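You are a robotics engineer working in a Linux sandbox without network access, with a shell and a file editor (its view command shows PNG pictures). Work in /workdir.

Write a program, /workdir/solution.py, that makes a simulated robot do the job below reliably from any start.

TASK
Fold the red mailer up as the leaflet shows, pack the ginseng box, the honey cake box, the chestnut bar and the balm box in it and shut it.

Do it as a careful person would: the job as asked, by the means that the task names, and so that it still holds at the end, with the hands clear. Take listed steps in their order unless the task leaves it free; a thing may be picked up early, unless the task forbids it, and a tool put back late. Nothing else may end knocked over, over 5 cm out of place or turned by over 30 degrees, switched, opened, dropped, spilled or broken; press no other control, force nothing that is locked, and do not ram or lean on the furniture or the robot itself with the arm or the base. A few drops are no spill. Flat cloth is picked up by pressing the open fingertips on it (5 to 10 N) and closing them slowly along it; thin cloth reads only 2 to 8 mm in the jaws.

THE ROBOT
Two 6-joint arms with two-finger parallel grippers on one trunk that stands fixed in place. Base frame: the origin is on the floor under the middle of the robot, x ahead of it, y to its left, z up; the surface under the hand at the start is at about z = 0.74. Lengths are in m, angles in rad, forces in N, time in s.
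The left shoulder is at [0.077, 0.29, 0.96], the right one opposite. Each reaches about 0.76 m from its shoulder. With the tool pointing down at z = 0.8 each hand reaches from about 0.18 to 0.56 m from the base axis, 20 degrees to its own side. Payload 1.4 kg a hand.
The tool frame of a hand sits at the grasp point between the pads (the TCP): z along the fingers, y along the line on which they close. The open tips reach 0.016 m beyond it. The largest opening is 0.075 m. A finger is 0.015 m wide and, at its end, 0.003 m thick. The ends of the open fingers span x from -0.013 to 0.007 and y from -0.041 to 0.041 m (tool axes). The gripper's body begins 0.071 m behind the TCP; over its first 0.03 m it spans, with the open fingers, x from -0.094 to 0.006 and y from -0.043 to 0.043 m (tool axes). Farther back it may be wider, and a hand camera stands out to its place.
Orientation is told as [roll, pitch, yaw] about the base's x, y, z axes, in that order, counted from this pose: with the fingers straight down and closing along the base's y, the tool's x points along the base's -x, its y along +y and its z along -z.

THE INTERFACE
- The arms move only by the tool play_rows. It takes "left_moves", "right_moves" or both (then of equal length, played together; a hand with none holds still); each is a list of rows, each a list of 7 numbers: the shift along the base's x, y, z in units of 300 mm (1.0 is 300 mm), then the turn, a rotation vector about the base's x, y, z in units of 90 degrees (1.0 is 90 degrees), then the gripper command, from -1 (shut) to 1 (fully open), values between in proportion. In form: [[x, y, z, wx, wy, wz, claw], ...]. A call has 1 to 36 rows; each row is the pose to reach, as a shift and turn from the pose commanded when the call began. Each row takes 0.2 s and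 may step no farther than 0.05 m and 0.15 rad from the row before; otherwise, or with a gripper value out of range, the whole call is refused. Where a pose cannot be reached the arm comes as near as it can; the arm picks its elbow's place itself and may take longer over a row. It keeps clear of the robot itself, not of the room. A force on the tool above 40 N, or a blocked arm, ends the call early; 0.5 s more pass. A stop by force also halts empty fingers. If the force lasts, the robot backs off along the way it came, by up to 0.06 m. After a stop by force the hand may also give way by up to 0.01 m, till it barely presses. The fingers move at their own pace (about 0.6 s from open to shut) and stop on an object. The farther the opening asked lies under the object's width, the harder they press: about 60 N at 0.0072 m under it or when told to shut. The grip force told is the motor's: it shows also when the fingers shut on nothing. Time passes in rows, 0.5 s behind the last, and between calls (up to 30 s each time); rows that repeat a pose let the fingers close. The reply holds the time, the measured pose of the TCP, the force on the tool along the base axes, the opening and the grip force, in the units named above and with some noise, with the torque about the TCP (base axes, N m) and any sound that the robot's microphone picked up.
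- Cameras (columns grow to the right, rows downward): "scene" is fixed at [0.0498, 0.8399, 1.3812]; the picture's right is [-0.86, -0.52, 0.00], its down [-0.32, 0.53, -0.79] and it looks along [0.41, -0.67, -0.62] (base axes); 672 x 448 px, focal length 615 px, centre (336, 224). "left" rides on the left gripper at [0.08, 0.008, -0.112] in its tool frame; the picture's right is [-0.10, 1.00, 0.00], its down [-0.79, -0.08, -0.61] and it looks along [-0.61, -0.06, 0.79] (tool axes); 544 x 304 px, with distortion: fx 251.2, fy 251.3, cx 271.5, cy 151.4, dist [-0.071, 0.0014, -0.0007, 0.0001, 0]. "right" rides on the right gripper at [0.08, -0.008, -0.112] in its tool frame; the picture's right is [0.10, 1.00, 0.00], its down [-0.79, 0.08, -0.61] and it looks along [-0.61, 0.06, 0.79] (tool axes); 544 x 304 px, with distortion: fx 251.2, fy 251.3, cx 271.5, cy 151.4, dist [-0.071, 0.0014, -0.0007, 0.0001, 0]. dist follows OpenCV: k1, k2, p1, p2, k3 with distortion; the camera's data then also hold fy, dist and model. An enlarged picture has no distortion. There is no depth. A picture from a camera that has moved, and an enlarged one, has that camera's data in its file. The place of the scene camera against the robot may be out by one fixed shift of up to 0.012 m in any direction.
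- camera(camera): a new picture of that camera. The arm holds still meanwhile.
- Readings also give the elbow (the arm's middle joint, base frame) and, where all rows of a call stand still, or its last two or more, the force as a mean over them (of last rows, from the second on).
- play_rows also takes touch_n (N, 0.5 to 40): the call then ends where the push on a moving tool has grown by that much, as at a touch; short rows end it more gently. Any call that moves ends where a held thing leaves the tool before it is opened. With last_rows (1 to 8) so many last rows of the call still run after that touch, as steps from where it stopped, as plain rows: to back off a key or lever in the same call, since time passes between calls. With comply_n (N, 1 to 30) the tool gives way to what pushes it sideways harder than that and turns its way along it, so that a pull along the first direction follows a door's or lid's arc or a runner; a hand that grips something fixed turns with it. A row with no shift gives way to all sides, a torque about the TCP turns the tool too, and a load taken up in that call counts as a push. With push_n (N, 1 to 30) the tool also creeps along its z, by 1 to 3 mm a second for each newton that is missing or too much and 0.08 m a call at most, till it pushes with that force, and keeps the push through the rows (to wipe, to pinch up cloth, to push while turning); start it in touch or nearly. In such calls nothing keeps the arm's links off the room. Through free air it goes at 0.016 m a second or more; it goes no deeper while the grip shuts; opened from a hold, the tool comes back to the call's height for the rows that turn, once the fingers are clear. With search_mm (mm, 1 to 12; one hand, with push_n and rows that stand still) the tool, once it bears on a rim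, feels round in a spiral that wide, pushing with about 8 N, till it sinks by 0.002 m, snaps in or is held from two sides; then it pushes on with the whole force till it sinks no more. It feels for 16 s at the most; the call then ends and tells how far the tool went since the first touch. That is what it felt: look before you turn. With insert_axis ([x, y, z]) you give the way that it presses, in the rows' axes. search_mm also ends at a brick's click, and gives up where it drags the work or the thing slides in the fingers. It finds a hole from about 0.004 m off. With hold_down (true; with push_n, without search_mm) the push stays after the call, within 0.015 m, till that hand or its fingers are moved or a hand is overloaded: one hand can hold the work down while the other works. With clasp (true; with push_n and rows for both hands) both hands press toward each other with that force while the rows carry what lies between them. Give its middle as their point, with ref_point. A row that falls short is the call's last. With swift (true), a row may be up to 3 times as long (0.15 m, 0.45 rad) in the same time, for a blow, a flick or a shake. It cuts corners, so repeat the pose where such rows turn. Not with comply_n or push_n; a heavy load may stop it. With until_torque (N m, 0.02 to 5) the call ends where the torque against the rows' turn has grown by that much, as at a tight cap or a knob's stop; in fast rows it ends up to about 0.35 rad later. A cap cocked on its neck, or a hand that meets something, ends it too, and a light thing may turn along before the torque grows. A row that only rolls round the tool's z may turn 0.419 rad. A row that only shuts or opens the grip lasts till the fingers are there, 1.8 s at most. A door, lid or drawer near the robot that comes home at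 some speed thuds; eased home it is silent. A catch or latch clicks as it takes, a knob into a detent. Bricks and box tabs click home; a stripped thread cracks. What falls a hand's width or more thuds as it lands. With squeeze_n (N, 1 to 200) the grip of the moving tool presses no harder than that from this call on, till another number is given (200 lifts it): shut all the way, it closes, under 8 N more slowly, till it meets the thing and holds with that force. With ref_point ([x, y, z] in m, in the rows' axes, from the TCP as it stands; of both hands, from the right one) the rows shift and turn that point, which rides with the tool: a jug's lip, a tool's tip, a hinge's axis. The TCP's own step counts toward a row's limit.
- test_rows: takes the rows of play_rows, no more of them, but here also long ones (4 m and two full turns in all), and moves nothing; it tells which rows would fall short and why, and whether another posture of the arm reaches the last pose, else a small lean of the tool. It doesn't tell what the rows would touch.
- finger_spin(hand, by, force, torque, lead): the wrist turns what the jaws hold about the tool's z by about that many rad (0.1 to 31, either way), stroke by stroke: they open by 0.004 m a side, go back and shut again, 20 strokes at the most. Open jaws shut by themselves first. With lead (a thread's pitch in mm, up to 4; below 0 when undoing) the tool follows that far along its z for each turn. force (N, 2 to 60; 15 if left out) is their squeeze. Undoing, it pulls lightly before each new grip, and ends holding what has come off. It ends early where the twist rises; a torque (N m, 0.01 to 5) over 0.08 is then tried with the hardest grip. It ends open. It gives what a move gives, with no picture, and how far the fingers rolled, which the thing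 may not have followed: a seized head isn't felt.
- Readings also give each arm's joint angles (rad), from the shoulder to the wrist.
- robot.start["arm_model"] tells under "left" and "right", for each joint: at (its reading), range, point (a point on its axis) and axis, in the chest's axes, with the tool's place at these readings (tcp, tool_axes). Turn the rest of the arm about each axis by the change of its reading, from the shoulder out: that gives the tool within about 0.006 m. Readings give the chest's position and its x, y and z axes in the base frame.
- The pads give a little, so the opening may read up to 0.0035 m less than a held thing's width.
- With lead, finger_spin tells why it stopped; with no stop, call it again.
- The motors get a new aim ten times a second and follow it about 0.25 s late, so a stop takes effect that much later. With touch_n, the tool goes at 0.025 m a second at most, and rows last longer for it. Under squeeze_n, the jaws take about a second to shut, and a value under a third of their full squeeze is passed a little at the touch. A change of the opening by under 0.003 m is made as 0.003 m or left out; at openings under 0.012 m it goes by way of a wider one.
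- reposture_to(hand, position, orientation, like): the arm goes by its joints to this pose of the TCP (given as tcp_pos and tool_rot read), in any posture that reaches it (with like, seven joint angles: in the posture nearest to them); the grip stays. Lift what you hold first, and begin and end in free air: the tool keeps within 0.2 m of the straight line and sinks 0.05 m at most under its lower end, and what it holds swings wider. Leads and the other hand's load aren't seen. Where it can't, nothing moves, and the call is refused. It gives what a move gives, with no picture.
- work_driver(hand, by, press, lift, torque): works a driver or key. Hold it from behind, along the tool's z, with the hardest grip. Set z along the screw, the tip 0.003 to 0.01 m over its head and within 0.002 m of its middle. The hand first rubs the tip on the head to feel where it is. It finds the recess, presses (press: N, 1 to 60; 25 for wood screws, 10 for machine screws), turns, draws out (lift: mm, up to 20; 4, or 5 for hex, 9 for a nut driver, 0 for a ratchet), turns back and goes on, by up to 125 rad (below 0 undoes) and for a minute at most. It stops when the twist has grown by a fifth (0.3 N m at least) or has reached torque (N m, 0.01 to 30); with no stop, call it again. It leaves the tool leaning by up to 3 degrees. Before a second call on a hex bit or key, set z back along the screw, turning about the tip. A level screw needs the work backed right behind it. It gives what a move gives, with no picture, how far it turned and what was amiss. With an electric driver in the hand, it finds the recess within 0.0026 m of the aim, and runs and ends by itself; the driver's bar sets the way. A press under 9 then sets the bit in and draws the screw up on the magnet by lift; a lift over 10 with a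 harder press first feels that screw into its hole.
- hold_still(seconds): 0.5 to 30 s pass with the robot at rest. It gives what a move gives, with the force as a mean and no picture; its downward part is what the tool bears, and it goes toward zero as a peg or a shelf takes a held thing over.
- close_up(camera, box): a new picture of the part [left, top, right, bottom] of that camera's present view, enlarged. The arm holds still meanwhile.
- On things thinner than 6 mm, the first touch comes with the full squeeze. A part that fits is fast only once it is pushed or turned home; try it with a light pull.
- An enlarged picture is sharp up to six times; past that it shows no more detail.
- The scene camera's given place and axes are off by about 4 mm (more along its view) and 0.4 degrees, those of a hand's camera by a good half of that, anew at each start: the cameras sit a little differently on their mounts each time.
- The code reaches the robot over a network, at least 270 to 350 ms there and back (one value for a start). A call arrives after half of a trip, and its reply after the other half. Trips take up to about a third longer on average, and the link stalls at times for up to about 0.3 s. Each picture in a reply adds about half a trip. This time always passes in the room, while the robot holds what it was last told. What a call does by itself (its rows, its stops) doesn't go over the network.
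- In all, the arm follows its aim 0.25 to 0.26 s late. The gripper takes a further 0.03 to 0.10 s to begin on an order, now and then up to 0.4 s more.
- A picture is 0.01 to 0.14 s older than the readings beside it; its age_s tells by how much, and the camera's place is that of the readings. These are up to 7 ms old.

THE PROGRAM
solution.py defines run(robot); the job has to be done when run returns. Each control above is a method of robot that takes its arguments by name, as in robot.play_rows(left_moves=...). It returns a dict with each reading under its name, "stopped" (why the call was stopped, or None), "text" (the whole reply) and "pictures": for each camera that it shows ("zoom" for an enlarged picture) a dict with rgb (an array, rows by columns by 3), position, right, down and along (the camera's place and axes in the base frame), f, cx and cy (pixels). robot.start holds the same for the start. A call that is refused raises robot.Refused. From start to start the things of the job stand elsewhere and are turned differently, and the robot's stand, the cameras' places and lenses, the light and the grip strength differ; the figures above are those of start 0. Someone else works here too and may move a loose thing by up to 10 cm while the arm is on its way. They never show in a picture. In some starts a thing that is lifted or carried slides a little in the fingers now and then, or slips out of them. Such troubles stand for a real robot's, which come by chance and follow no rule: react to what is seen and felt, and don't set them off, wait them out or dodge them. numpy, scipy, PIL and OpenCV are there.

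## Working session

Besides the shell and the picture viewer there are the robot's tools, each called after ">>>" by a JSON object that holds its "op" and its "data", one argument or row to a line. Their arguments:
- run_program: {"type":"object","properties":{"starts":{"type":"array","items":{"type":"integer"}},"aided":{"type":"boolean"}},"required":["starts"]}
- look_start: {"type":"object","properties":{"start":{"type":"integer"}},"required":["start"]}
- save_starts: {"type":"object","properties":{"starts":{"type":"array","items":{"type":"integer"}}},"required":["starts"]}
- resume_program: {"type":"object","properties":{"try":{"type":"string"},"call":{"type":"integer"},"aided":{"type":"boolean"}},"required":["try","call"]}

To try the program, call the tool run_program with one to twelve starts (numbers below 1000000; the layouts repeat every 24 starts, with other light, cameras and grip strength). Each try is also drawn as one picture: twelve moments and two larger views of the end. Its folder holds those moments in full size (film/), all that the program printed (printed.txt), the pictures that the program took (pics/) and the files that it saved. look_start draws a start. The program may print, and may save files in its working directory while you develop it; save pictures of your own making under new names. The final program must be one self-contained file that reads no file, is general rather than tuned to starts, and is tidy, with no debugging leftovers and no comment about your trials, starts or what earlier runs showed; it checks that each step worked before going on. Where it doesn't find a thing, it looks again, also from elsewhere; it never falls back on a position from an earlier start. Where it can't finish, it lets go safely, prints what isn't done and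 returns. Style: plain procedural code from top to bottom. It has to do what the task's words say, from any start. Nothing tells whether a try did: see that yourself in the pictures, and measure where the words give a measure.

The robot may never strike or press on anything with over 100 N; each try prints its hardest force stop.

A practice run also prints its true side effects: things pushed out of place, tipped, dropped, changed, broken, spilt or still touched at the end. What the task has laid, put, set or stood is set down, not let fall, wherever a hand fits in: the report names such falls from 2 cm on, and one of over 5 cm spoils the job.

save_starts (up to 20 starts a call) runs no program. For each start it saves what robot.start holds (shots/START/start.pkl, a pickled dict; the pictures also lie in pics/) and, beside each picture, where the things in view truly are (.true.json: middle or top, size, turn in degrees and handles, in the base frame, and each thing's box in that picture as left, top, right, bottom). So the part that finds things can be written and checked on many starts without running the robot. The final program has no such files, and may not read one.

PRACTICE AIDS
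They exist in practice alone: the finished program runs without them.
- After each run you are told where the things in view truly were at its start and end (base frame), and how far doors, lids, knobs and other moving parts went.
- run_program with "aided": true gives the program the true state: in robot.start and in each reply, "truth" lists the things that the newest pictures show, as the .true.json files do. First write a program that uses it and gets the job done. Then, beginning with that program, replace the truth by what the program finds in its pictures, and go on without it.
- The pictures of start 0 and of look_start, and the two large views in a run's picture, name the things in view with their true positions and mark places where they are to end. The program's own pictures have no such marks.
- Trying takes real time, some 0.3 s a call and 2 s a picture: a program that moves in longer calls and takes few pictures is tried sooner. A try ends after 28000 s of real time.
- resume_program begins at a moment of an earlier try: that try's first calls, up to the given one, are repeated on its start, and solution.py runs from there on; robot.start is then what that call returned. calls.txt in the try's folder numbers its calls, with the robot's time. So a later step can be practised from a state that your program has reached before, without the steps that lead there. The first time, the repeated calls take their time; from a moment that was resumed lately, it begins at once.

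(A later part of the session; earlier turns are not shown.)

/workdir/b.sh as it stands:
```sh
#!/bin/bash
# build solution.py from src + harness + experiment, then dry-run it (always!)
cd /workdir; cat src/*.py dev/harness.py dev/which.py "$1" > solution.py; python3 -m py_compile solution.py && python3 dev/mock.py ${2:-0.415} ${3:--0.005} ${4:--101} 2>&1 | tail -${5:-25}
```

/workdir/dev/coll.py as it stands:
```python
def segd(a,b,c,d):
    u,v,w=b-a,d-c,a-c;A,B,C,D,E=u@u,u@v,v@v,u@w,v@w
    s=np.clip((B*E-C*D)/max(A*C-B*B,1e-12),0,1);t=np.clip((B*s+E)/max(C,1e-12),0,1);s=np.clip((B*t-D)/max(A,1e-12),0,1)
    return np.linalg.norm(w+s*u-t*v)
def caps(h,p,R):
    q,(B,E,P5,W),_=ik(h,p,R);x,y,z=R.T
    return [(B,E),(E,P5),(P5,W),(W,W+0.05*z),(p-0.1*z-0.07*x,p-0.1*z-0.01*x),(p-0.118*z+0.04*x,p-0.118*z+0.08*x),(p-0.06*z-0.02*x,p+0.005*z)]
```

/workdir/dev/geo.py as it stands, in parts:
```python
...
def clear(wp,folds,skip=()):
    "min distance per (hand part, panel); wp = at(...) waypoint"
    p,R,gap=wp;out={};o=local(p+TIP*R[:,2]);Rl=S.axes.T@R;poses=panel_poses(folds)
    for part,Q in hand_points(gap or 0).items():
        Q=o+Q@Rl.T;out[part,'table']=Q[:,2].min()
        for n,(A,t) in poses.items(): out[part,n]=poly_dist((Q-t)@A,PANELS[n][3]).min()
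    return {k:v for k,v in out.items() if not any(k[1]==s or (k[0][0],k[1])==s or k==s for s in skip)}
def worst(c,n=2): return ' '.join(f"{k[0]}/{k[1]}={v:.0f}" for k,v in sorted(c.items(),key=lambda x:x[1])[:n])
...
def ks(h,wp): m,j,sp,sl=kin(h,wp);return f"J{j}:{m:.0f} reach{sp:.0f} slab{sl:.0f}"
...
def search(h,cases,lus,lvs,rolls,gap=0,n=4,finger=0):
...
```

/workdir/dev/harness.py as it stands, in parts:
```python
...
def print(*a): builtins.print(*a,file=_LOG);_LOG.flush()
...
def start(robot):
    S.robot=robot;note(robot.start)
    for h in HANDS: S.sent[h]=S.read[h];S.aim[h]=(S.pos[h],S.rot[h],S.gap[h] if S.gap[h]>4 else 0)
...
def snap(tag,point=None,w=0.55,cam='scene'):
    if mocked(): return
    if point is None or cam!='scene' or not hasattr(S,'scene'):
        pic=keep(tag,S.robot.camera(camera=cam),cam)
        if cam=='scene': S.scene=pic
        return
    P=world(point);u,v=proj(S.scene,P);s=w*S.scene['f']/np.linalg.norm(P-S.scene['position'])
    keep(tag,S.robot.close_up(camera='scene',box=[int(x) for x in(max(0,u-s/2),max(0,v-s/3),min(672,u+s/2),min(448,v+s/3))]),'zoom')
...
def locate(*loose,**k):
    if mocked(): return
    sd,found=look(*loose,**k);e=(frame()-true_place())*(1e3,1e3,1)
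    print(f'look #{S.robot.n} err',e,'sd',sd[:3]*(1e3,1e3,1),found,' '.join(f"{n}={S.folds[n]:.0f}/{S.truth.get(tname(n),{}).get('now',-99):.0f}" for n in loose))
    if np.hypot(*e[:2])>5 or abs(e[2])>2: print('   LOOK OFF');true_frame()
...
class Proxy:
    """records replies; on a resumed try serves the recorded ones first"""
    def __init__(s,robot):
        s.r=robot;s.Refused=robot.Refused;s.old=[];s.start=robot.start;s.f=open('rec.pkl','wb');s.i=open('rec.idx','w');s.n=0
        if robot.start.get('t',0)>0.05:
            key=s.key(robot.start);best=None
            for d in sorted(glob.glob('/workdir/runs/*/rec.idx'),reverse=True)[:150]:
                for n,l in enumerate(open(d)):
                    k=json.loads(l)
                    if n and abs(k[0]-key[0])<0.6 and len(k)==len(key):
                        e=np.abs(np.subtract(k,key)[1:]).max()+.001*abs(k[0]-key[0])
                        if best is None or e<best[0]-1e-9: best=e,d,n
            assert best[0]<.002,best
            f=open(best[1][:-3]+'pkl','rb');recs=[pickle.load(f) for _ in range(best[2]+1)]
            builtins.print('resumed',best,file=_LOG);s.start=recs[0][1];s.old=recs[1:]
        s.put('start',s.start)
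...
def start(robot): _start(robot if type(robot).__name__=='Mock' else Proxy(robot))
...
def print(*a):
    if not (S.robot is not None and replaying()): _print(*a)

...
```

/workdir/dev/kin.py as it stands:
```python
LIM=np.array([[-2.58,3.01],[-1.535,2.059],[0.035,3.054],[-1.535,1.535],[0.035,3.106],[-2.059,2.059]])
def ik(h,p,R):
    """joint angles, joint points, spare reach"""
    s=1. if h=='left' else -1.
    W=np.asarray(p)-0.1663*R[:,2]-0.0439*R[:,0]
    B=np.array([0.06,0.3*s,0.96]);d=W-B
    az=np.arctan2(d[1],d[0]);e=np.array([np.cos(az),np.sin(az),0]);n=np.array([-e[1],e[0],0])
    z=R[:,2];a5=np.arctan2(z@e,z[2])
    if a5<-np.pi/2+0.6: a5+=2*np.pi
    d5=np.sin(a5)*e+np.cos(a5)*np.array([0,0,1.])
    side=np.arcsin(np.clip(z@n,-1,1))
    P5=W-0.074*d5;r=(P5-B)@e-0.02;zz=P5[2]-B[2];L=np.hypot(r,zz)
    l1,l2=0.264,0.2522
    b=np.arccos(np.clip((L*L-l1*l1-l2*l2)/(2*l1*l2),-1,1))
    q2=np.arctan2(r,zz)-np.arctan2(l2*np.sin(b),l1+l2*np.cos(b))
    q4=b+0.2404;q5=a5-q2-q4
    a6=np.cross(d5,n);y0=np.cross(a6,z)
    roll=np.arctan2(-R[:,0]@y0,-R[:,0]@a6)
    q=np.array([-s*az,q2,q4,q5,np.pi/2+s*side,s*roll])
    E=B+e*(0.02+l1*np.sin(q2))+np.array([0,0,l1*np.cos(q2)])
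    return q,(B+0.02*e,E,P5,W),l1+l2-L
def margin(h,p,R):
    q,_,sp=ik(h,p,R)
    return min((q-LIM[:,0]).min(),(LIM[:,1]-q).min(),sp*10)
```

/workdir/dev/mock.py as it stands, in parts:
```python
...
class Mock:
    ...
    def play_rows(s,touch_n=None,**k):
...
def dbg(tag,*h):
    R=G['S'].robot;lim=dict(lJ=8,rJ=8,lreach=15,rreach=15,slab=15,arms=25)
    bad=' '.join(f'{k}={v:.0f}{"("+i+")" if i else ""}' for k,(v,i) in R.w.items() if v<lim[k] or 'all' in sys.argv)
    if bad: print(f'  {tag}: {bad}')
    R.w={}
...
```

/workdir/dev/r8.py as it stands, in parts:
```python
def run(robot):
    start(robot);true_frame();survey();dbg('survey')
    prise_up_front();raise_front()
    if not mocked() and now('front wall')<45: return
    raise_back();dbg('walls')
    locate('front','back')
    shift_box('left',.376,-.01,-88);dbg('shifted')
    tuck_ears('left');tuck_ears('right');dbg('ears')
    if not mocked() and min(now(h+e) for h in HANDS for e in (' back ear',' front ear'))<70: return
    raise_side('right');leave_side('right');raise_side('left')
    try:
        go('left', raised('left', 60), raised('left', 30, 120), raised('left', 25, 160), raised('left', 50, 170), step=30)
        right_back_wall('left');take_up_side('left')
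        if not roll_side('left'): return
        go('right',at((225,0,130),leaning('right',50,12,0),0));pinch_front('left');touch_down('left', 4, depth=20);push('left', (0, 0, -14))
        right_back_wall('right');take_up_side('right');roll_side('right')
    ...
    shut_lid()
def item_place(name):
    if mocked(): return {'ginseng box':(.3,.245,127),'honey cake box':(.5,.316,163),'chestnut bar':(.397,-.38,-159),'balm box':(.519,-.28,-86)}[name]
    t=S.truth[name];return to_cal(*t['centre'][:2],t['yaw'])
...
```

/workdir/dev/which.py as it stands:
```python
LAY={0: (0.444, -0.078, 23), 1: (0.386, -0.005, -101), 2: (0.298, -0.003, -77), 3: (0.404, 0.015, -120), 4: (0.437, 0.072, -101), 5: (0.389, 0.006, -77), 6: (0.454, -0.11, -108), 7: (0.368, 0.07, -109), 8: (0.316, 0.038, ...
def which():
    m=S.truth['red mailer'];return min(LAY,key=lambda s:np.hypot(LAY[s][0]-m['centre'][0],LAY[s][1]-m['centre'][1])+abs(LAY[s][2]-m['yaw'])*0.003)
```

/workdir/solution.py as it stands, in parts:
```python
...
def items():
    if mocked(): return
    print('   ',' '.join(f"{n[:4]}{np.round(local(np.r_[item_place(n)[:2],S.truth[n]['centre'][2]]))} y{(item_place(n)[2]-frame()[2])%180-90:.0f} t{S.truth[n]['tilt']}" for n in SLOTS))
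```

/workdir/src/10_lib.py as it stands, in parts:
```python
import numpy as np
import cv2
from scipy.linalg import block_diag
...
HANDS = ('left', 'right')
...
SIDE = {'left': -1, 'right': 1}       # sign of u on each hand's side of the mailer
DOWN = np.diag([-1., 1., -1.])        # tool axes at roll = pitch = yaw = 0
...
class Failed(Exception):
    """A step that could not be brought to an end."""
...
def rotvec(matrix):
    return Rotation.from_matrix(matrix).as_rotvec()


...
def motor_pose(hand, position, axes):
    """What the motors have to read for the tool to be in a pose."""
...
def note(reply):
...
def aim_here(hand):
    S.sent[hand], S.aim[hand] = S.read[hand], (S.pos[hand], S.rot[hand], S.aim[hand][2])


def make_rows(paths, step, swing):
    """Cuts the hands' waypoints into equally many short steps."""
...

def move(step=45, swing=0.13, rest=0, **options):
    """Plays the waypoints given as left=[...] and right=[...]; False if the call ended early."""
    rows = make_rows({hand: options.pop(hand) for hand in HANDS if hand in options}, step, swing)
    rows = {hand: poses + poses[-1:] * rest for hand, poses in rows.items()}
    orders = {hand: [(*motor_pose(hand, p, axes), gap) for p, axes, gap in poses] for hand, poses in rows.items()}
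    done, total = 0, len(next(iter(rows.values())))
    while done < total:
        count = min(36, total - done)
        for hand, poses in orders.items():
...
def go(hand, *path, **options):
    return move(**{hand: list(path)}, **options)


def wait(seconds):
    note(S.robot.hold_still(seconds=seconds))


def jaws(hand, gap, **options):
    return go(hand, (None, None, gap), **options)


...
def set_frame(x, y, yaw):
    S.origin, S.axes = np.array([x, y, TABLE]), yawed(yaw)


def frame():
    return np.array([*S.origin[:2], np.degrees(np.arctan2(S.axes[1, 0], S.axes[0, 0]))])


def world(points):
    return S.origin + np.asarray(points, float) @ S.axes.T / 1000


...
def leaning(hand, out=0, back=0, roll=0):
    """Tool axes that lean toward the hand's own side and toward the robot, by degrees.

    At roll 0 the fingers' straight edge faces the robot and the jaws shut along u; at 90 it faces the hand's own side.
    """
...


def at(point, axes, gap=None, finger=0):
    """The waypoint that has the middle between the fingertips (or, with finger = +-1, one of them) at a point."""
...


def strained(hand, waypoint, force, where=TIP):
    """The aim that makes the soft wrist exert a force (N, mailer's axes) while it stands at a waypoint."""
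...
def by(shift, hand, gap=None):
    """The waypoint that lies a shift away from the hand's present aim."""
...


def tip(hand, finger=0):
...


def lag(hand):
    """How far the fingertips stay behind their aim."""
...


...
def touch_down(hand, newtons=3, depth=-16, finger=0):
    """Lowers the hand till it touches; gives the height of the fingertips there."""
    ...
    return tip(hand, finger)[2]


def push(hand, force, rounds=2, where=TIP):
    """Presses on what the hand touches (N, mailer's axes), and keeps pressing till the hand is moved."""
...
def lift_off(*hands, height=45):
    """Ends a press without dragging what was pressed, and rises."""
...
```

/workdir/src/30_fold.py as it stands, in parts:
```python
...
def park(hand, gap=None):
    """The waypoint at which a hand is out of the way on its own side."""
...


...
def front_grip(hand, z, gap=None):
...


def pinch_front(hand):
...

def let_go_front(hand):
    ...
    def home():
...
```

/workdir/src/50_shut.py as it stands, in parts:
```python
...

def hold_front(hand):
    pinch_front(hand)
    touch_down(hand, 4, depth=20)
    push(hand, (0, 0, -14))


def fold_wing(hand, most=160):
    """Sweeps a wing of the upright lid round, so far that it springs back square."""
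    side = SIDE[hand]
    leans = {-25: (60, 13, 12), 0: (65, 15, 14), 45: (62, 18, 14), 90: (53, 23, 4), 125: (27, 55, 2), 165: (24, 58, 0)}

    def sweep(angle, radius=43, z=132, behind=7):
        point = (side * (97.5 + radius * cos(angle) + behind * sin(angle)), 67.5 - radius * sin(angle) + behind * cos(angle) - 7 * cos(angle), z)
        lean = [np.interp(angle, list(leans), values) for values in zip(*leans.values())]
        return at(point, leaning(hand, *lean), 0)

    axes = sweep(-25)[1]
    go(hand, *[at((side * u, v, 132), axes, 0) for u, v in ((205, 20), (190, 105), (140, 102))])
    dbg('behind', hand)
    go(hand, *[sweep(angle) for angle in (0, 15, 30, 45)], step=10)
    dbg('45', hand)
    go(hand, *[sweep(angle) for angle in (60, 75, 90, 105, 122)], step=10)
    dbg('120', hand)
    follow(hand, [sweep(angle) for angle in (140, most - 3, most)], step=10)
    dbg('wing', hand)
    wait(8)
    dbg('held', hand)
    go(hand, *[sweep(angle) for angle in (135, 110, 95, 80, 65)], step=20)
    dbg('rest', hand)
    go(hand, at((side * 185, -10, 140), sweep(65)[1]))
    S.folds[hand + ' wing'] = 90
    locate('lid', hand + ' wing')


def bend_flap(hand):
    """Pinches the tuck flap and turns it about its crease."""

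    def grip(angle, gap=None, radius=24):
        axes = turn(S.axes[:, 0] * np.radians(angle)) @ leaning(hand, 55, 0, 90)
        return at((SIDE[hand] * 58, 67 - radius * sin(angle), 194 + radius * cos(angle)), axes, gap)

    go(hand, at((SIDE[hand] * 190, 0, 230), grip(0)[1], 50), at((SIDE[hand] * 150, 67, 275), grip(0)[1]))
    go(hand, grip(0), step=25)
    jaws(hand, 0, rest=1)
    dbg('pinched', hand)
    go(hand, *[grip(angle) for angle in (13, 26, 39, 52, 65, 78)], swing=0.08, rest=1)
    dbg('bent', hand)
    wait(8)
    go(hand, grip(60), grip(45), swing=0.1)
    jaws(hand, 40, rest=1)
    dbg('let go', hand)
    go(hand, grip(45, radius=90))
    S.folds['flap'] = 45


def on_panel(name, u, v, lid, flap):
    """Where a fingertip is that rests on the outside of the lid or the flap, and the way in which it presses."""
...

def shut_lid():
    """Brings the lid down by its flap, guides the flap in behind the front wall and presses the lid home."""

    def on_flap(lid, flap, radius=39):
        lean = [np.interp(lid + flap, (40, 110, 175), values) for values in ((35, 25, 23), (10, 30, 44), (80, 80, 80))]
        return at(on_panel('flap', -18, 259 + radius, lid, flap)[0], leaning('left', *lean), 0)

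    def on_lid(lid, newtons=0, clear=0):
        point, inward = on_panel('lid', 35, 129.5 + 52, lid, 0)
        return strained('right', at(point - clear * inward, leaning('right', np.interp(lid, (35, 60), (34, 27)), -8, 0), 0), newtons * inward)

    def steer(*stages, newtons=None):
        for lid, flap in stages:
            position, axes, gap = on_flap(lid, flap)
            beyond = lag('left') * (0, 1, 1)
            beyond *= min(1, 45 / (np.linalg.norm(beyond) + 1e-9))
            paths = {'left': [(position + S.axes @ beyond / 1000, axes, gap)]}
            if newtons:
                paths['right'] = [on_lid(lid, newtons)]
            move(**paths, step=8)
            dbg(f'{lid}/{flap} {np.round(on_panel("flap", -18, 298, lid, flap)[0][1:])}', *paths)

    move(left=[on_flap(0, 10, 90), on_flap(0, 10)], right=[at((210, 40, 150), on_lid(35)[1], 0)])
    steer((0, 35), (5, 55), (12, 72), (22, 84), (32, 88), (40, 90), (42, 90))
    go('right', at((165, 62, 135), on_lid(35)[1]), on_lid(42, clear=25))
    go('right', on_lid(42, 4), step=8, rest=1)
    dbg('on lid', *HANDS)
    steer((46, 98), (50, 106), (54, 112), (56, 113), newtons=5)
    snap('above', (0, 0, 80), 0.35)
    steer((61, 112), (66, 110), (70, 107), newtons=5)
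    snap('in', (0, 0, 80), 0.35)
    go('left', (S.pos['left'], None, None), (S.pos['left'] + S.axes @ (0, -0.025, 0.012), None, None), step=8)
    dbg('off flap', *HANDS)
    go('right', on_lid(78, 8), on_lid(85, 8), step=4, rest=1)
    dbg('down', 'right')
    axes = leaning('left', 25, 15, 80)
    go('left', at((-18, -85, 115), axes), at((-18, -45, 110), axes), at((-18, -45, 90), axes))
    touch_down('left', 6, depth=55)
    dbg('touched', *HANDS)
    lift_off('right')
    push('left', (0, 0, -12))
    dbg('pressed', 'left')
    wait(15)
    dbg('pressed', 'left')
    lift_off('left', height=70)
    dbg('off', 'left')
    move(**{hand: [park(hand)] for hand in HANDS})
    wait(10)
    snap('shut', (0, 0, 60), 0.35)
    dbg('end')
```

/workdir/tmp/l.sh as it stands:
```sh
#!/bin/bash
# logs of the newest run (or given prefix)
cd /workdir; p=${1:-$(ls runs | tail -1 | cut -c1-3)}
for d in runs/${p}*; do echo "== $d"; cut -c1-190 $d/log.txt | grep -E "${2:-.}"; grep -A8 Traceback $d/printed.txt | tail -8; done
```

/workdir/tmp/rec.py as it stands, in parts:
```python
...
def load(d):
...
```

View /workdir/tmp/m1.png

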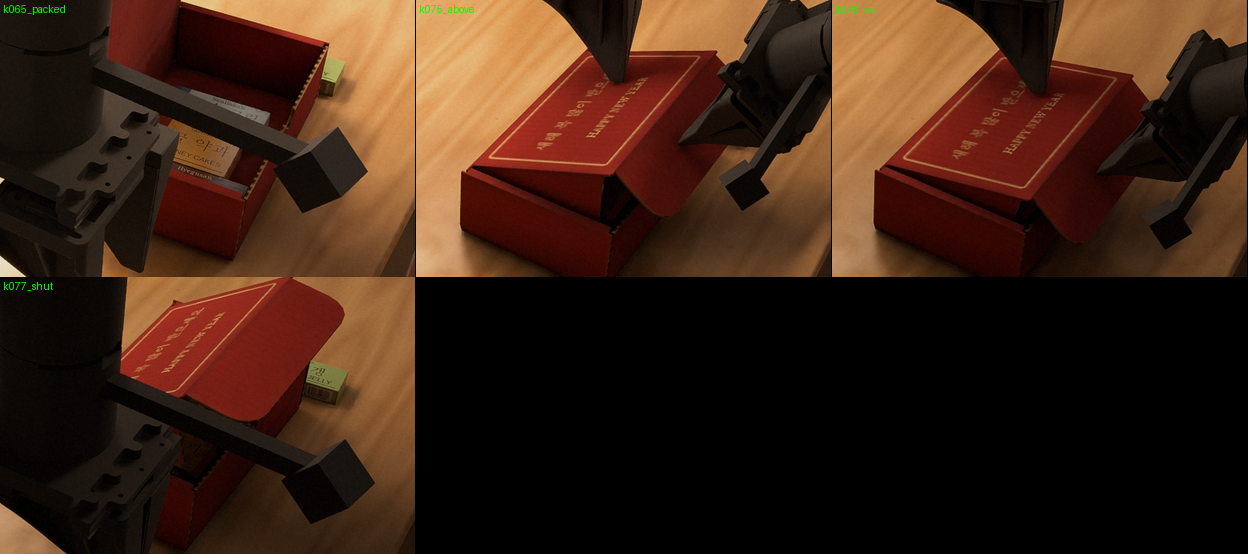

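```bash
cd /workdir && cat > dev/state.py <<'E'
"""python3 dev/state.py RUNDIR N -> tmp/state_<run>_<N>.pkl : the program's state after call N (offline replay of its own solution.py)"""
import sys,os,pickle,numpy as np
d=os.path.abspath(sys.argv[1]);N=int(sys.argv[2]);os.makedirs('/workdir/tmp/replay',exist_ok=True);os.chdir('/workdir/tmp/replay')
f=open(d+'/rec.pkl','rb');recs=[]
while True:
    try: recs.append(pickle.load(f))
    except EOFError: break
class Done(BaseException): pass
class Fake:
    class Refused(Exception): pass
    def __init__(s): s.start=recs[0][1];s.old=recs[1:];s.n=0
    def __getattr__(s,name):
        def call(**k):
            if s.n>=N: raise Done
            n,r=s.old.pop(0);assert n==name,(s.n,n,name);s.n+=1;return r
        return call
G={};exec(open(d+'/solution.py').read(),G);R=Fake();G['Proxy']=lambda r,*a:(setattr(r,'n',a[0]) if a else None) or r
try: G['run'](R)
except Done: pass
S=G['S'];out=f'/workdir/tmp/state_{os.path.basename(d)[:3]}_{N}.pkl'
pickle.dump({k:v for k,v in vars(S).items() if not k.startswith('__') and k!='robot'},open(out,'wb'));print(out,R.n,G['frame'](),S.folds)
E
python3 dev/state.py runs/049_start9 264
python3 - <<'E'
s=open('/workdir/dev/harness.py').read()
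s=s.replace("def __init__(s,robot):\n        s.r=robot","def __init__(s,robot,n=0):\n        s.r=robot").replace("s.i=open('rec.idx','w');s.n=0\n        if robot.start.get('t',0)>0.05:","s.i=open('rec.idx','w');s.n=n\n        if robot.start.get('t',0)>0.05 and not n:")
s+='''
def load_state(robot,run,n):
    for k,v in pickle.load(open(f'/workdir/tmp/state_{run}_{n}.pkl','rb')).items(): setattr(S,k,v)
    if type(robot).__name__=='Mock':
        S.robot=robot
        for h in HANDS: robot.p[h],robot.R[h]=S.sent[h]
        note(robot.rep())
    else: S.robot=Proxy(robot,n);note(robot.start)
'''
open('/workdir/dev/harness.py','w').write(s)

s=open('/workdir/src/10_lib.py').read()
a=s.index('def move(');b=s.index('def go(')
s=s[:a]+'''def move(step=45, swing=0.13, rest=0, carrying=False, **options):
    """Plays the waypoints given as left=[...] and right=[...]; False if the hands did not get to their end.

    It goes on after a stop that only tells of card leaving the jaws, or of a jolt to the hand that stands still.
    """
    rows = make_rows({hand: options.pop(hand) for hand in HANDS if hand in options}, step, swing)
    rows = {hand: poses + poses[-1:] * rest for hand, poses in rows.items()}
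    orders = {hand: [(*motor_pose(hand, p, axes), gap) for p, axes, gap in poses] for hand, poses in rows.items()}
    done, total = 0, len(next(iter(rows.values())))
    while done < total:
        count = min(36, total - done)
        for hand, poses in orders.items():
            turns = [np.linalg.norm(rotvec(axes @ S.sent[hand][1].T)) for _, axes, _ in poses[done:done + count]]
            count = next((i for i, angle in enumerate(turns) if angle > 2.9), count)
        moves = {hand + '_moves': [[*((p - S.sent[hand][0]) / 0.3).tolist(),
                                    *(rotvec(axes @ S.sent[hand][1].T) / (np.pi / 2)).tolist(),
                                    float(np.clip(gap / 37.5 - 1, -1, 1))]
                                   for p, axes, gap in poses[done:done + count]] for hand, poses in orders.items()}
        reply = note(S.robot.play_rows(**moves, **options))
        stop = reply['stopped'] or ''
        row = re.search(r'in row (\\d+)', stop)
        done += min(count, int(row[1])) if row else count
        for hand, poses in rows.items():
            S.aim[hand], S.sent[hand] = poses[done - 1], orders[hand][done - 1][:2]
            S.pressing.pop(hand, None)
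        if stop or 'out of reach' in reply['text']:
            for hand in HANDS if stop else rows:
                aim_here(hand)
            pressing, S.pressing = S.pressing, {}
            if stop and pressing:
                move(**{hand: [aim] for hand, (_, aim) in pressing.items()}, step=10)
            S.pressing = pressing
            if not stop or 'touch_n' in options and 'changed by as much' in stop:
                return False
            if carrying if 'left the tool' in stop else any(hand + ' hand' in stop for hand in rows):
                return False
            return move(**{hand: poses[done - 1:] for hand, poses in rows.items()}, step=step, swing=swing, carrying=carrying, **options)
    return True


'''+s[b:]
s=s.replace('import numpy as np\n','import re\n\nimport numpy as np\n',1)
open('/workdir/src/10_lib.py','w').write(s)
E
grep -h -o "stopped in row.*" runs/04[3-9]*/printed.txt runs/0[34]*/log.txt | sed -E 's/[0-9]+/N/g' | sort | uniq -c; python3 - <<'E'
import pickle,glob,re,collections
c=collections.Counter()
for d in sorted(glob.glob('/workdir/runs/0[345]*/rec.pkl')):
    f=open(d,'rb')
    while True:
        try: n,r=pickle.load(f)
        except Exception: break
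        if r.get('stopped'): c[re.sub(r'[\d.]+','N',r['stopped'])]+=1
        for l in r.get('text','').split('\n'):
            if 'reach' in l or 'heard' in l: c['T '+re.sub(r'[\d.]+','N',l)[:200]]+=1
for k,v in c.items(): print(v,k)
E
```

```text
/workdir/tmp/state_049_264.pkl 264 [  0.4  -0.  -86.7] {'front': 86, 'back': 86, 'left front ear': np.float64(89.97277529718284), 'left back ear': np.float64(86.76647891903654), 'right front ear': np.float64(89.89662529565692), 'right back ear': np.float64(86.88414587053758), 'right outer': 90, 'right top': 90, 'right inner': 90, 'left outer': np.float64(89.2401396311039), 'left top': 90, 'left inner': 90}
     13 stopped in row N (left hand): the force on the tool passed its limit at N N (the readings are from after the stop); the commanded pose is n
      4 stopped in row N (left hand): the held thing left the tool; the commanded pose is now the measured one
      3 stopped in row N (right hand): the force on the tool passed its limit at N N (the readings are from after the stop); the commanded pose is
     16 stopped in row N (right hand): the force on the tool passed its limit at N N (the readings are from after the stop); the commanded pose is 
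      1 stopped in row N (right hand): the held thing left the tool; the commanded pose is now the measured one
113 stopped in row N (right hand): the force on the tool changed by as much as was asked; the commanded pose now lies on the row's line, as far along as the tool got
168 stopped in row N (left hand): the force on the tool changed by as much as was asked; the commanded pose now lies on the row's line, as far along as the tool got
6 T left hand out of reach, approached as far as the arm can: row N (row N: the arm would meet the robot's body; short by N m and N rad)
1 stopped in row N (left hand): the force on the tool changed by as much as was asked (hand on the robot's body); the commanded pose now lies on the row's line, as far along as the tool got
21 stopped in row N (right hand): the force on the tool passed its limit at N N (the readings are from after the stop); the commanded pose is now the measured one
16 T left hand out of reach, approached as far as the arm can: row N (row N: joint N at its end (N is at the shoulder); short by N m and N rad)
1 T right hand out of reach, approached as far as the arm can: row N (row N: the arm is stretched; short by N m and N rad)
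1 T right hand out of reach, approached as far as the arm can: row N (row N: the arm can't take that pose from this posture; short by N m and N rad)
13 stopped in row N (left hand): the force on the tool passed its limit at N N (the readings are from after the stop); the commanded pose is now the measured one
20 T right hand out of reach, approached as far as the arm can: row N (row N: joint N at its end (N is at the shoulder); short by N m and N rad)
4 T right hand out of reach, approached as far as the arm can: row N (row N: the arm would meet the robot's body; short by N m and N rad)
5 T right hand out of reach, approached as far as the arm can: row N (row N: the arm would meet the other arm; short by N m and N rad)
8 stopped in row N (left hand): the held thing left the tool; the commanded pose is now the measured one
4 T heard: click, click
3 stopped in row N (right hand): the held thing left the tool; the commanded pose is now the measured one
1 T heard: thud
```

```bash
cd /workdir && python3 - <<'E'
s=open('/workdir/src/10_lib.py').read()
s=s.replace("def move(step=45, swing=0.13, rest=0, carrying=False, **options):","def move(step=45, swing=0.13, rest=0, carrying=False, retries=4, **options):")
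s=s.replace("if not stop or 'touch_n' in options and 'changed by as much' in stop:","if not stop or not retries or 'changed by as much' in stop:")
s=s.replace("return move(**{hand: poses[done - 1:] for hand, poses in rows.items()}, step=step, swing=swing, carrying=carrying, **options)","return move(step, swing, 0, carrying, retries - 1, **{hand: poses[done - 1:] for hand, poses in rows.items()}, **options)")
s=s.replace('''def wait(seconds):''','''def travel(**paths):
    """Moves hands through free air, where they have to arrive."""
    for _ in range(3):
        if not move(**paths, rest=1):
            raise Failed('the way of a hand was blocked')
        astray = [hand for hand in paths if np.linalg.norm(lag(hand)) > 5.5]
        if not astray:
            return
        paths = {hand: [S.aim[hand]] for hand in astray}
        for hand in astray:
            aim_here(hand)


def wait(seconds):''')
open('/workdir/src/10_lib.py','w').write(s)
s=open('/workdir/src/50_shut.py').read()
s=s.replace("""    jaws(hand, 0, rest=1)
    dbg('pinched', hand)""","""    jaws(hand, 0, rest=2, squeeze_n=25)
    dbg('pinched', hand)""").replace("    jaws(hand, 40, rest=1)\n","    jaws(hand, 40, rest=1, squeeze_n=200)\n")
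a=s.index('def shut_lid')
s=s[:a]+'''def shut_lid():
    """Brings the lid down by its flap, guides the flap in behind the front wall and presses the lid home."""
    u, prop = 35, leaning('right', 55, -8, 15)

    def on_flap(lid, flap, radius=39):
        lean = [np.interp(lid + flap, (40, 110, 175), values) for values in ((35, 28, 26), (10, 30, 42), (80, 80, 80))]
        return at(on_panel('flap', u, 259 + radius, lid, flap)[0] + (0, max(0, tip('right')[1] - stop[1]), 0), leaning('left', *lean), 0)

    def steer(*stages):
        for lid, flap in stages:
            paths = {'left': on_flap(lid, flap), 'right': at(stop, prop)}
            beyond = {'left': lag('left') * (0, 1, 1), 'right': np.minimum(lag('right') * (0, 1, 0), 0)}
            move(**{hand: [(position + S.axes @ np.clip(beyond[hand], -45, 45) / 1000, axes, gap)]
                    for hand, (position, axes, gap) in paths.items()}, step=8)
            dbg(f'{lid}/{flap}', *paths)

    stop = np.array([u + 5, 74, 42])
    travel(left=[on_flap(0, 10, 90), on_flap(0, 10)],
           right=[at((200, 40, 110), prop, 0), at((170, 92, 80), prop), at(stop + (0, 16, 0), prop)])
    go('right', at(stop, prop), step=8)
    steer((0, 38), (7, 52), (15, 64), (22, 78), (28, 90), (33, 100), (38, 109), (44, 116), (50, 118), (54, 118))
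    snap('above', (0, 0, 80), 0.35)
    place = frame()
    S.origin = world((0, max(0, tip('right')[1] - stop[1]), 0))
    S.folds.update(lid=54, flap=116)
    locate('lid', 'flap')
    set_frame(*place)
    steer((60, 117), (65, 115), (69, 112))
    snap('in', (0, 0, 80), 0.35)
    shift = max(0, tip('right')[1] - stop[1])
    move(left=[(S.pos['left'] + S.axes @ (0, -0.002, -0.002), None, None)], right=[(S.pos['right'], None, None)], step=8)
    dbg('eased', *HANDS)
    axes = leaning('right', 35, -8, 15)
    go('right', by((0, 14, 0), 'right'), at((70, 90, 125), axes), at((55, shift - 10, 125), axes))
    dbg('over', *HANDS)
    touch_down('right', 3, depth=70)
    dbg('on lid', *HANDS)
    go('left', (S.pos['left'], None, None), by((0, -20, 10), 'left'), step=10)
    go('left', at((-150, -80, 170), leaning('left', 20, 10, 45)))
    dbg('off flap', *HANDS)
    for z in (85, 78, 72, 68):
        go('right', strained('right', at((55, shift - 14, z), axes), (0, 0, -6)), step=4, rest=1)
        dbg(f'down{z}', 'right')
    push('right', (0, 0, -14), rounds=3)
    dbg('pressed', 'right')
    wait(15)
    dbg('pressed', 'right')
    lift_off('right', height=70)
    dbg('off', 'right')
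    travel(left=[(np.array([0.22, 0.3, 1.0]), DOWN, 75)], right=[park('right')])
    S.folds.update(lid=90, flap=90)
    locate('lid')
    wait(20)
    snap('shut', (0, 0, 60), 0.35)
    dbg('end')
'''
open('/workdir/src/50_shut.py','w').write(s)
s=open('/workdir/dev/r8.py').read()
s='''def run(robot):
    load_state(robot,'049',264)
    travel(**{hand: [by((0,-20,60),hand)] for hand in HANDS});locate('back','lid')
    hold_front('left');fold_wing('right');let_go_front('left');go('left',at((-205,20,132),leaning('left',60,13,12),0))
    hold_front('right');fold_wing('left');bend_flap('left');let_go_front('right')
    go('right',at((210,-20,150),leaning('right',30,0,0),0));locate('lid','flap','left wing','right wing')
    shut_lid()
'''+s[s.index('def item_place'):]
open('/workdir/dev/r9.py','w').write(s)
E
./b.sh dev/r9.py 0.398 -0.003 -86 40
```

```text
(0.398, -0.003, -86.0)
  behind: arms=24(42)
  0/38: rJ=3(j4) rreach=9
  over: rJ=-3(j4) rreach=-4
  end: lJ=7(j4)
  time 190
```

```bash
cd /workdir && cat > tmp/t8.py <<'E'
exec(open('/workdir/dev/geo.py').read())
BOX={'front':89,'back':90,**{h+e:90 for h in HANDS for e in(' front ear',' back ear',' outer',' top',' inner',' wing')}}
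for pl in ((.398,-.003,-86),(.385,0,-90),(.385,0,-100)):
  set_frame(*pl);print(pl)
  for l in ((55,-8,15),(55,-4,0),(55,-4,30),(62,-4,15),(62,-8,40),(48,-4,15),(62,0,0)):
    R=leaning('right',*l);s=''
    for p in ((40,74,42),(40,88,42),(150,88,60)): s+=' | '+ks('right',at(p,R,0))
    print(l,s,worst(clear(at((40,74,42),R,0),{**BOX,'lid':0,'flap':45},(('f','back'),)),2),worst(clear(at((40,74,42),R,0),{**BOX,'lid':50,'flap':115},(('f','back'),)),1))
  for l in ((35,-8,15),(45,0,15),(45,8,15)):
    R=leaning('right',*l);print(l,*[ks('right',at(p,R,0)) for p in((70,84,95),(55,40,115),(55,-10,125))],sep=' | ')
E
python3 tmp/t8.py
```

```text
(0.398, -0.003, -86)
(55, -8, 15)  | J5:33 reach47 slab236 | J5:33 reach33 slab250 | J4:14 reach17 slab258 body/lid=1 s+/back=1 s+/back=1
(55, -4, 0)  | J5:34 reach59 slab229 | J5:34 reach44 slab243 | J4:21 reach28 slab251 s+/back=1 s-/back=1 s+/back=1
(55, -4, 30)  | J5:34 reach61 slab234 | J5:34 reach47 slab248 | J4:22 reach31 slab256 s+/lid=-1 s+/back=-1 s+/back=-1
(62, -4, 15)  | J5:27 reach65 slab230 | J5:27 reach50 slab244 | J4:19 reach25 slab251 body/right wing=-1 body/lid=-1 s+/back=0
(62, -8, 40)  | J5:26 reach57 slab239 | J5:26 reach43 slab253 | J4:13 reach19 slab261 s+/lid=-1 s+/right wing=-0 s+/back=-0
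(48, -4, 15)  | J5:41 reach53 slab231 | J5:41 reach39 slab245 | J4:23 reach31 slab253 body/lid=-1 body/right wing=-1 s+/back=0
(62, 0, 0)  | J5:27 reach74 slab224 | J5:27 reach60 slab238 | J4:25 reach34 slab246 body/lid=-0 s+/lid=-0 s+/back=-0
(35, -8, 15) | J4:13 reach10 slab260 | J4:25 reach47 slab223 | J4:34 reach92 slab182
(45, 0, 15) | J4:37 reach49 slab240 | J5:44 reach88 slab201 | J5:45 reach134 slab158
(45, 8, 15) | J5:45 reach77 slab226 | J5:46 reach115 slab187 | J5:47 reach160 slab143
(0.385, 0, -90)
(55, -8, 15)  | J5:34 reach80 slab212 | J5:34 reach66 slab226 | J4:30 reach56 slab226 body/lid=1 s+/back=1 s+/back=1
(55, -4, 0)  | J5:34 reach92 slab205 | J5:34 reach78 slab219 | J5:33 reach67 slab219 s+/back=1 s-/back=1 s+/back=1
(55, -4, 30)  | J5:35 reach94 slab209 | J5:35 reach79 slab223 | J5:33 reach70 slab223 s+/lid=-1 s+/back=-1 s+/back=-1
(62, -4, 15)  | J5:28 reach100 slab205 | J5:28 reach86 slab219 | J5:26 reach66 slab219 body/right wing=-1 body/lid=-1 s+/back=0
(62, -8, 40)  | J5:27 reach93 slab214 | J5:27 reach78 slab228 | J5:26 reach59 slab228 s+/lid=-1 s+/right wing=-0 s+/back=-0
(48, -4, 15)  | J5:41 reach84 slab208 | J5:41 reach70 slab222 | J4:36 reach68 slab222 body/lid=-1 body/right wing=-1 s+/back=0
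(62, 0, 0)  | J5:28 reach110 slab200 | J5:28 reach95 slab214 | J5:26 reach76 slab214 body/lid=0 s+/lid=0 s+/back=0
(35, -8, 15) | J4:26 reach39 slab236 | J4:34 reach73 slab201 | J4:41 reach117 slab161
(45, 0, 15) | J5:45 reach80 slab215 | J5:45 reach118 slab178 | J5:46 reach163 slab136
(45, 8, 15) | J5:47 reach107 slab202 | J5:48 reach144 slab164 | J5:49 reach188 slab122
(0.385, 0, -100)
(55, -8, 15)  | J5:36 reach131 slab184 | J5:36 reach117 slab198 | J5:33 reach122 slab178 body/lid=1 s+/back=1 s+/back=1
(55, -4, 0)  | J5:38 reach142 slab179 | J5:37 reach129 slab193 | J5:33 reach134 slab174 s+/back=1 s-/back=1 s+/back=1
(55, -4, 30)  | J5:38 reach143 slab180 | J5:38 reach129 slab194 | J5:33 reach136 slab175 s+/lid=-1 s+/back=-1 s+/back=-1
(62, -4, 15)  | J5:32 reach154 slab176 | J5:31 reach140 slab190 | J5:26 reach138 slab171 body/right wing=-1 body/lid=-1 s+/back=0
(62, -8, 40)  | J5:31 reach146 slab183 | J5:30 reach132 slab197 | J5:26 reach131 slab178 s+/lid=-1 s+/right wing=-0 s+/back=-0
(48, -4, 15)  | J5:44 reach129 slab181 | J5:44 reach116 slab195 | J5:40 reach129 slab176 body/lid=-1 body/right wing=-1 s+/back=0
(62, 0, 0)  | J5:33 reach162 slab173 | J5:32 reach148 slab186 | J5:27 reach148 slab167 body/lid=-0 s+/lid=-0 s+/back=-0
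(35, -8, 15) | J4:41 reach81 slab208 | J4:46 reach111 slab178 | J4:52 reach152 slab141
(45, 0, 15) | J5:47 reach128 slab186 | J5:49 reach161 slab152 | J5:50 reach203 slab113
(45, 8, 15) | J5:50 reach153 slab173 | J5:53 reach185 slab139 | J3:50 reach226 slab100
```

```bash
cd /workdir && python3 - <<'E'
s=open('/workdir/src/50_shut.py').read()
s=s.replace("u, prop = 35, leaning('right', 55, -8, 15)","u, prop = 35, leaning('right', 54, -11, 0)").replace("stop = np.array([u + 5, 74, 42])","stop = np.array([u + 5, 75, 42])")
s=s.replace("at((200, 40, 110), prop, 0), at((170, 92, 80), prop), at(stop + (0, 16, 0), prop)","at((190, 30, 90), prop, 0), at((150, 90, 60), prop), at(stop + (0, 14, 0), prop)")
s=s.replace("axes = leaning('right', 35, -8, 15)","axes = leaning('right', 30, 0, 0)").replace("at((70, 90, 125), axes), at((55, shift - 10, 125), axes)","at((50, shift + 84, 95), prop), at((50, shift + 40, 120), axes), at((50, shift - 10, 125), axes)").replace("at((55, shift - 14, z), axes)","at((50, shift - 14, z), axes)")
s=s.replace("""def hold_front(hand):
    pinch_front(hand)
""","""def hold_front(hand, place=None):
    pinch_front(hand)
    if place:
        set_frame(*place)
        go(hand, front_grip(hand, 44), step=15, swing=0.08, rest=1)
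""").replace("(np.array([0.22, 0.3, 1.0]), DOWN, 75)","(np.array([0.24, 0.3, 0.95]), DOWN, 75)")
open('/workdir/src/50_shut.py','w').write(s)
s=open('/workdir/dev/r9.py').read()
s=s.replace("hold_front('left');","hold_front('left',(.387,-.01,-96));")
open('/workdir/dev/r9.py','w').write(s)
E
./b.sh dev/r9.py 0.398 -0.003 -86 40
```

```text
(0.398, -0.003, -86.0)
  behind: arms=24(42)
  wing: arms=23(45)
  pinched: lJ=1(j4)
  0/38: lreach=13
  over: arms=15(45)
  on lid: arms=-4(45)
  off flap: arms=-4(45)
  time 192
```

```bash
cd /workdir && python3 - <<'E'
s=open('/workdir/src/50_shut.py').read()
s=s.replace("125: (27, 55, 2), 165: (24, 58, 0)","125: (32, 52, 10), 165: (30, 56, 12)")
s=s.replace("at((SIDE[hand] * 190, 0, 230), grip(0)[1], 50), at((SIDE[hand] * 150, 67, 275), grip(0)[1])","at((SIDE[hand] * 170, 0, 215), grip(0)[1], 50), at((SIDE[hand] * 125, 67, 232), grip(0)[1])")
s=s.replace("[on_flap(0, 10, 90), on_flap(0, 10)]","[on_flap(0, 45, 85), on_flap(0, 18, 72), on_flap(0, 18)]")
s=s.replace("axes = leaning('right', 30, 0, 0)","axes = leaning('right', 38, 0, 60)").replace("at((50, shift + 40, 120), axes), at((50, shift - 10, 125), axes)","at((70, shift + 40, 120), axes), at((70, shift - 5, 120), axes)").replace("at((50, shift - 14, z), axes)","at((70, shift - 10, z), axes)")
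s=s.replace("u, prop = 35,","u, prop = 28,").replace("stop = np.array([u + 5, 75, 42])","stop = np.array([u + 10, 75, 42])")
open('/workdir/src/50_shut.py','w').write(s)
E
./b.sh dev/r9.py 0.398 -0.003 -86 40; cat > tmp/t8.py <<'E'
exec(open('/workdir/dev/geo.py').read())
BOX={'front':89,'back':90,**{h+e:90 for h in HANDS for e in(' front ear',' back ear',' outer',' top',' inner',' wing')}}
set_frame(.387,-.01,-96)
for l in ((24,58,0),(30,56,12)):
  print(worst(clear(at((58,55,130),leaning('right',*l),0),{**BOX,'right wing':155},(('f','right wing'),)),4))
R=leaning('right',54,-11,0)
for lid in (0,50): print(worst(clear(at((38,75,42),R,0),{**BOX,'lid':lid,'flap':45},(('f','back'),)),6))
E
python3 tmp/t8.py
```

```text
(0.398, -0.003, -86.0)
  behind: arms=24(42)
  time 192
s+/right wing=0 s-/right wing=2 f+/lid=7 f-/lid=7
s+/right wing=-1 s-/right wing=-1 f-/lid=6 f+/lid=7
s+/back=4 s-/back=4 s+/lid=5 s-/lid=6 s-/right outer=8 f+/lid=8
s+/back=4 s-/back=4 s+/lid=5 s-/lid=6 s-/right outer=8 f+/lid=8
```

```bash
cd /workdir && sed -i 's/125: (32, 52, 10), 165: (30, 56, 12)/125: (27, 55, 2), 165: (24, 58, 0)/' src/50_shut.py && ./b.sh dev/r9.py 0.398 -0.003 -86 40; cat > tmp/L.sh <<'E'
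#!/bin/bash
/workdir/tmp/l.sh "$@" | sed -E 's/ (fw|bw|lbe|lfe|liw|low|lwt|rbe|rfe|riw|row|rwt|llw|rlw)=(8[7-9]|9[0-3])//g'
E
chmod +x tmp/L.sh; sed -i 's/cut -c1-190/cut -c1-260/' tmp/l.sh
```

```text
(0.398, -0.003, -86.0)
  behind: arms=24(42)
  wing: arms=23(45)
  time 192
```

>>> {"op": "resume_program", "data": {
  "try": "runs/049_start9",
  "call": 264,
  "aided": true
}}

```text
start 9: the program ran to its end; ended at 787 s after 96 calls; force stops 0; side effects: none; picture: runs/051_start9/film.png
truly, at the start (base frame, m): red mailer middle [0.415, -0.005, 0.741], turned -101.0 degrees; ginseng box middle [0.297, 0.29, 0.749], turned 129.0 degrees; red mailer inside top [0.419, -0.006, 0.743], turned -101.0 degrees; honey cake box middle [0.5, 0.316, 0.749], turned 163.0 degrees; chestnut bar middle [0.397, -0.38, 0.748], turned -159.0 degrees; balm box middle [0.519, -0.28, 0.749], turned -86.0 degrees; red mailer left front ear middle [0.345, 0.145, 0.741], turned to -0.0 degrees (shut 90.0, open 0.0); red mailer left wall top middle [0.448, 0.166, 0.741], turned to 0.0 degrees (shut 90.0, open 0.0); red mailer left outer wall middle [0.441, 0.132, 0.741], turned to 0.0 degrees (shut 90.0, open 0.0); red mailer left inner wall middle [0.454, 0.2, 0.741], turned to 0.0 degrees (shut 90.0, open 0.0); red mailer right front ear middle [0.295, -0.12, 0.741], turned to -0.0 degrees (shut 90.0, open 0.0); red mailer right wall top middle [0.382, -0.177, 0.741], turned to 0.0 degrees (shut 90.0, open 0.0); red mailer right outer wall middle [0.389, -0.143, 0.741], turned to 0.0 degrees (shut 90.0, open 0.0); red mailer right inner wall middle [0.376, -0.211, 0.741], turned to 0.0 degrees (shut 90.0, open 0.0); red mailer front wall middle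 [0.319, 0.013, 0.741], turned to 0.0 degrees (shut 90.0, open 0.0); red mailer left back ear middle [0.535, 0.109, 0.741], turned to 0.0 degrees (shut 90.0, open 0.0)
truly, at the end (base frame, m): red mailer middle [0.334, 0.004, 0.741], turned -117.0 degrees; ginseng box middle [0.3, 0.245, 0.749], turned 127.0 degrees; red mailer inside top [0.337, 0.002, 0.743], turned -117.0 degrees; honey cake box middle [0.5, 0.316, 0.749], turned 163.0 degrees; chestnut bar middle [0.397, -0.38, 0.748], turned -159.0 degrees; balm box middle [0.519, -0.28, 0.749], turned -86.0 degrees; red mailer left lid wing middle [0.393, 0.084, 0.856], turned to 86.7 degrees (shut 90.0, open 0.0); red mailer left wall top middle [0.381, 0.098, 0.804], turned to 90.4 degrees (shut 90.0, open 0.0); red mailer right lid wing middle [0.305, -0.091, 0.856], turned to 88.6 degrees (shut 90.0, open 0.0); red mailer left outer wall middle [0.383, 0.101, 0.773], turned to 89.6 degrees (shut 90.0, open 0.0); red mailer tuck flap middle [0.321, 0.01, 0.928], turned to 55.7 degrees (shut 90.0, open 0.0); red mailer left inner wall middle [0.379, 0.094, 0.773], turned to 88.9 degrees (shut 90.0, open 0.0); red mailer right wall top middle [0.286, -0.09, 0.805], turned to 89.6 degrees (shut 90.0, open 0.0); red mailer front wall middle [0.274, 0.034, 0.773], turned to 90.0 degrees (shut 90.0, open 0.0); red mailer right outer wall middle [0.285, -0.093, 0.773], turned to 89.6 degrees (shut 90.0, open 0.0); red mailer right inner wall middle [0.288, -0.087, 0.774], turned to 89.8 degrees (shut 90.0, open 0.0)
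truly, parts that move: red mailer left front ear turns from 90 (shut) to 0 (open) degrees: -0 at the start, -0 to -0 on the way, -0 at the end; red mailer left wall top turns from 90 (shut) to 0 (open) degrees: 0 at the start, 0 to 90.8 on the way, 90.4 at the end; red mailer left outer wall turns from 90 (shut) to 0 (open) degrees: 0 at the start, 0 to 89.6 on the way, 89.6 at the end; red mailer left inner wall turns from 90 (shut) to 0 (open) degrees: 0 at the start, 0 to 88.9 on the way, 88.9 at the end; red mailer right front ear turns from 90 (shut) to 0 (open) degrees: -0 at the start, -0 to 89.6 on the way, 89.6 at the end; red mailer right wall top turns from 90 (shut) to 0 (open) degrees: 0 at the start, 0 to 90 on the way, 89.6 at the end; red mailer right outer wall turns from 90 (shut) to 0 (open) degrees: 0 at the start, 0 to 89.6 on the way, 89.6 at the end; red mailer right inner wall turns from 90 (shut) to 0 (open) degrees: 0 at the start, 0 to 89.8 on the way, 89.8 at the end
```

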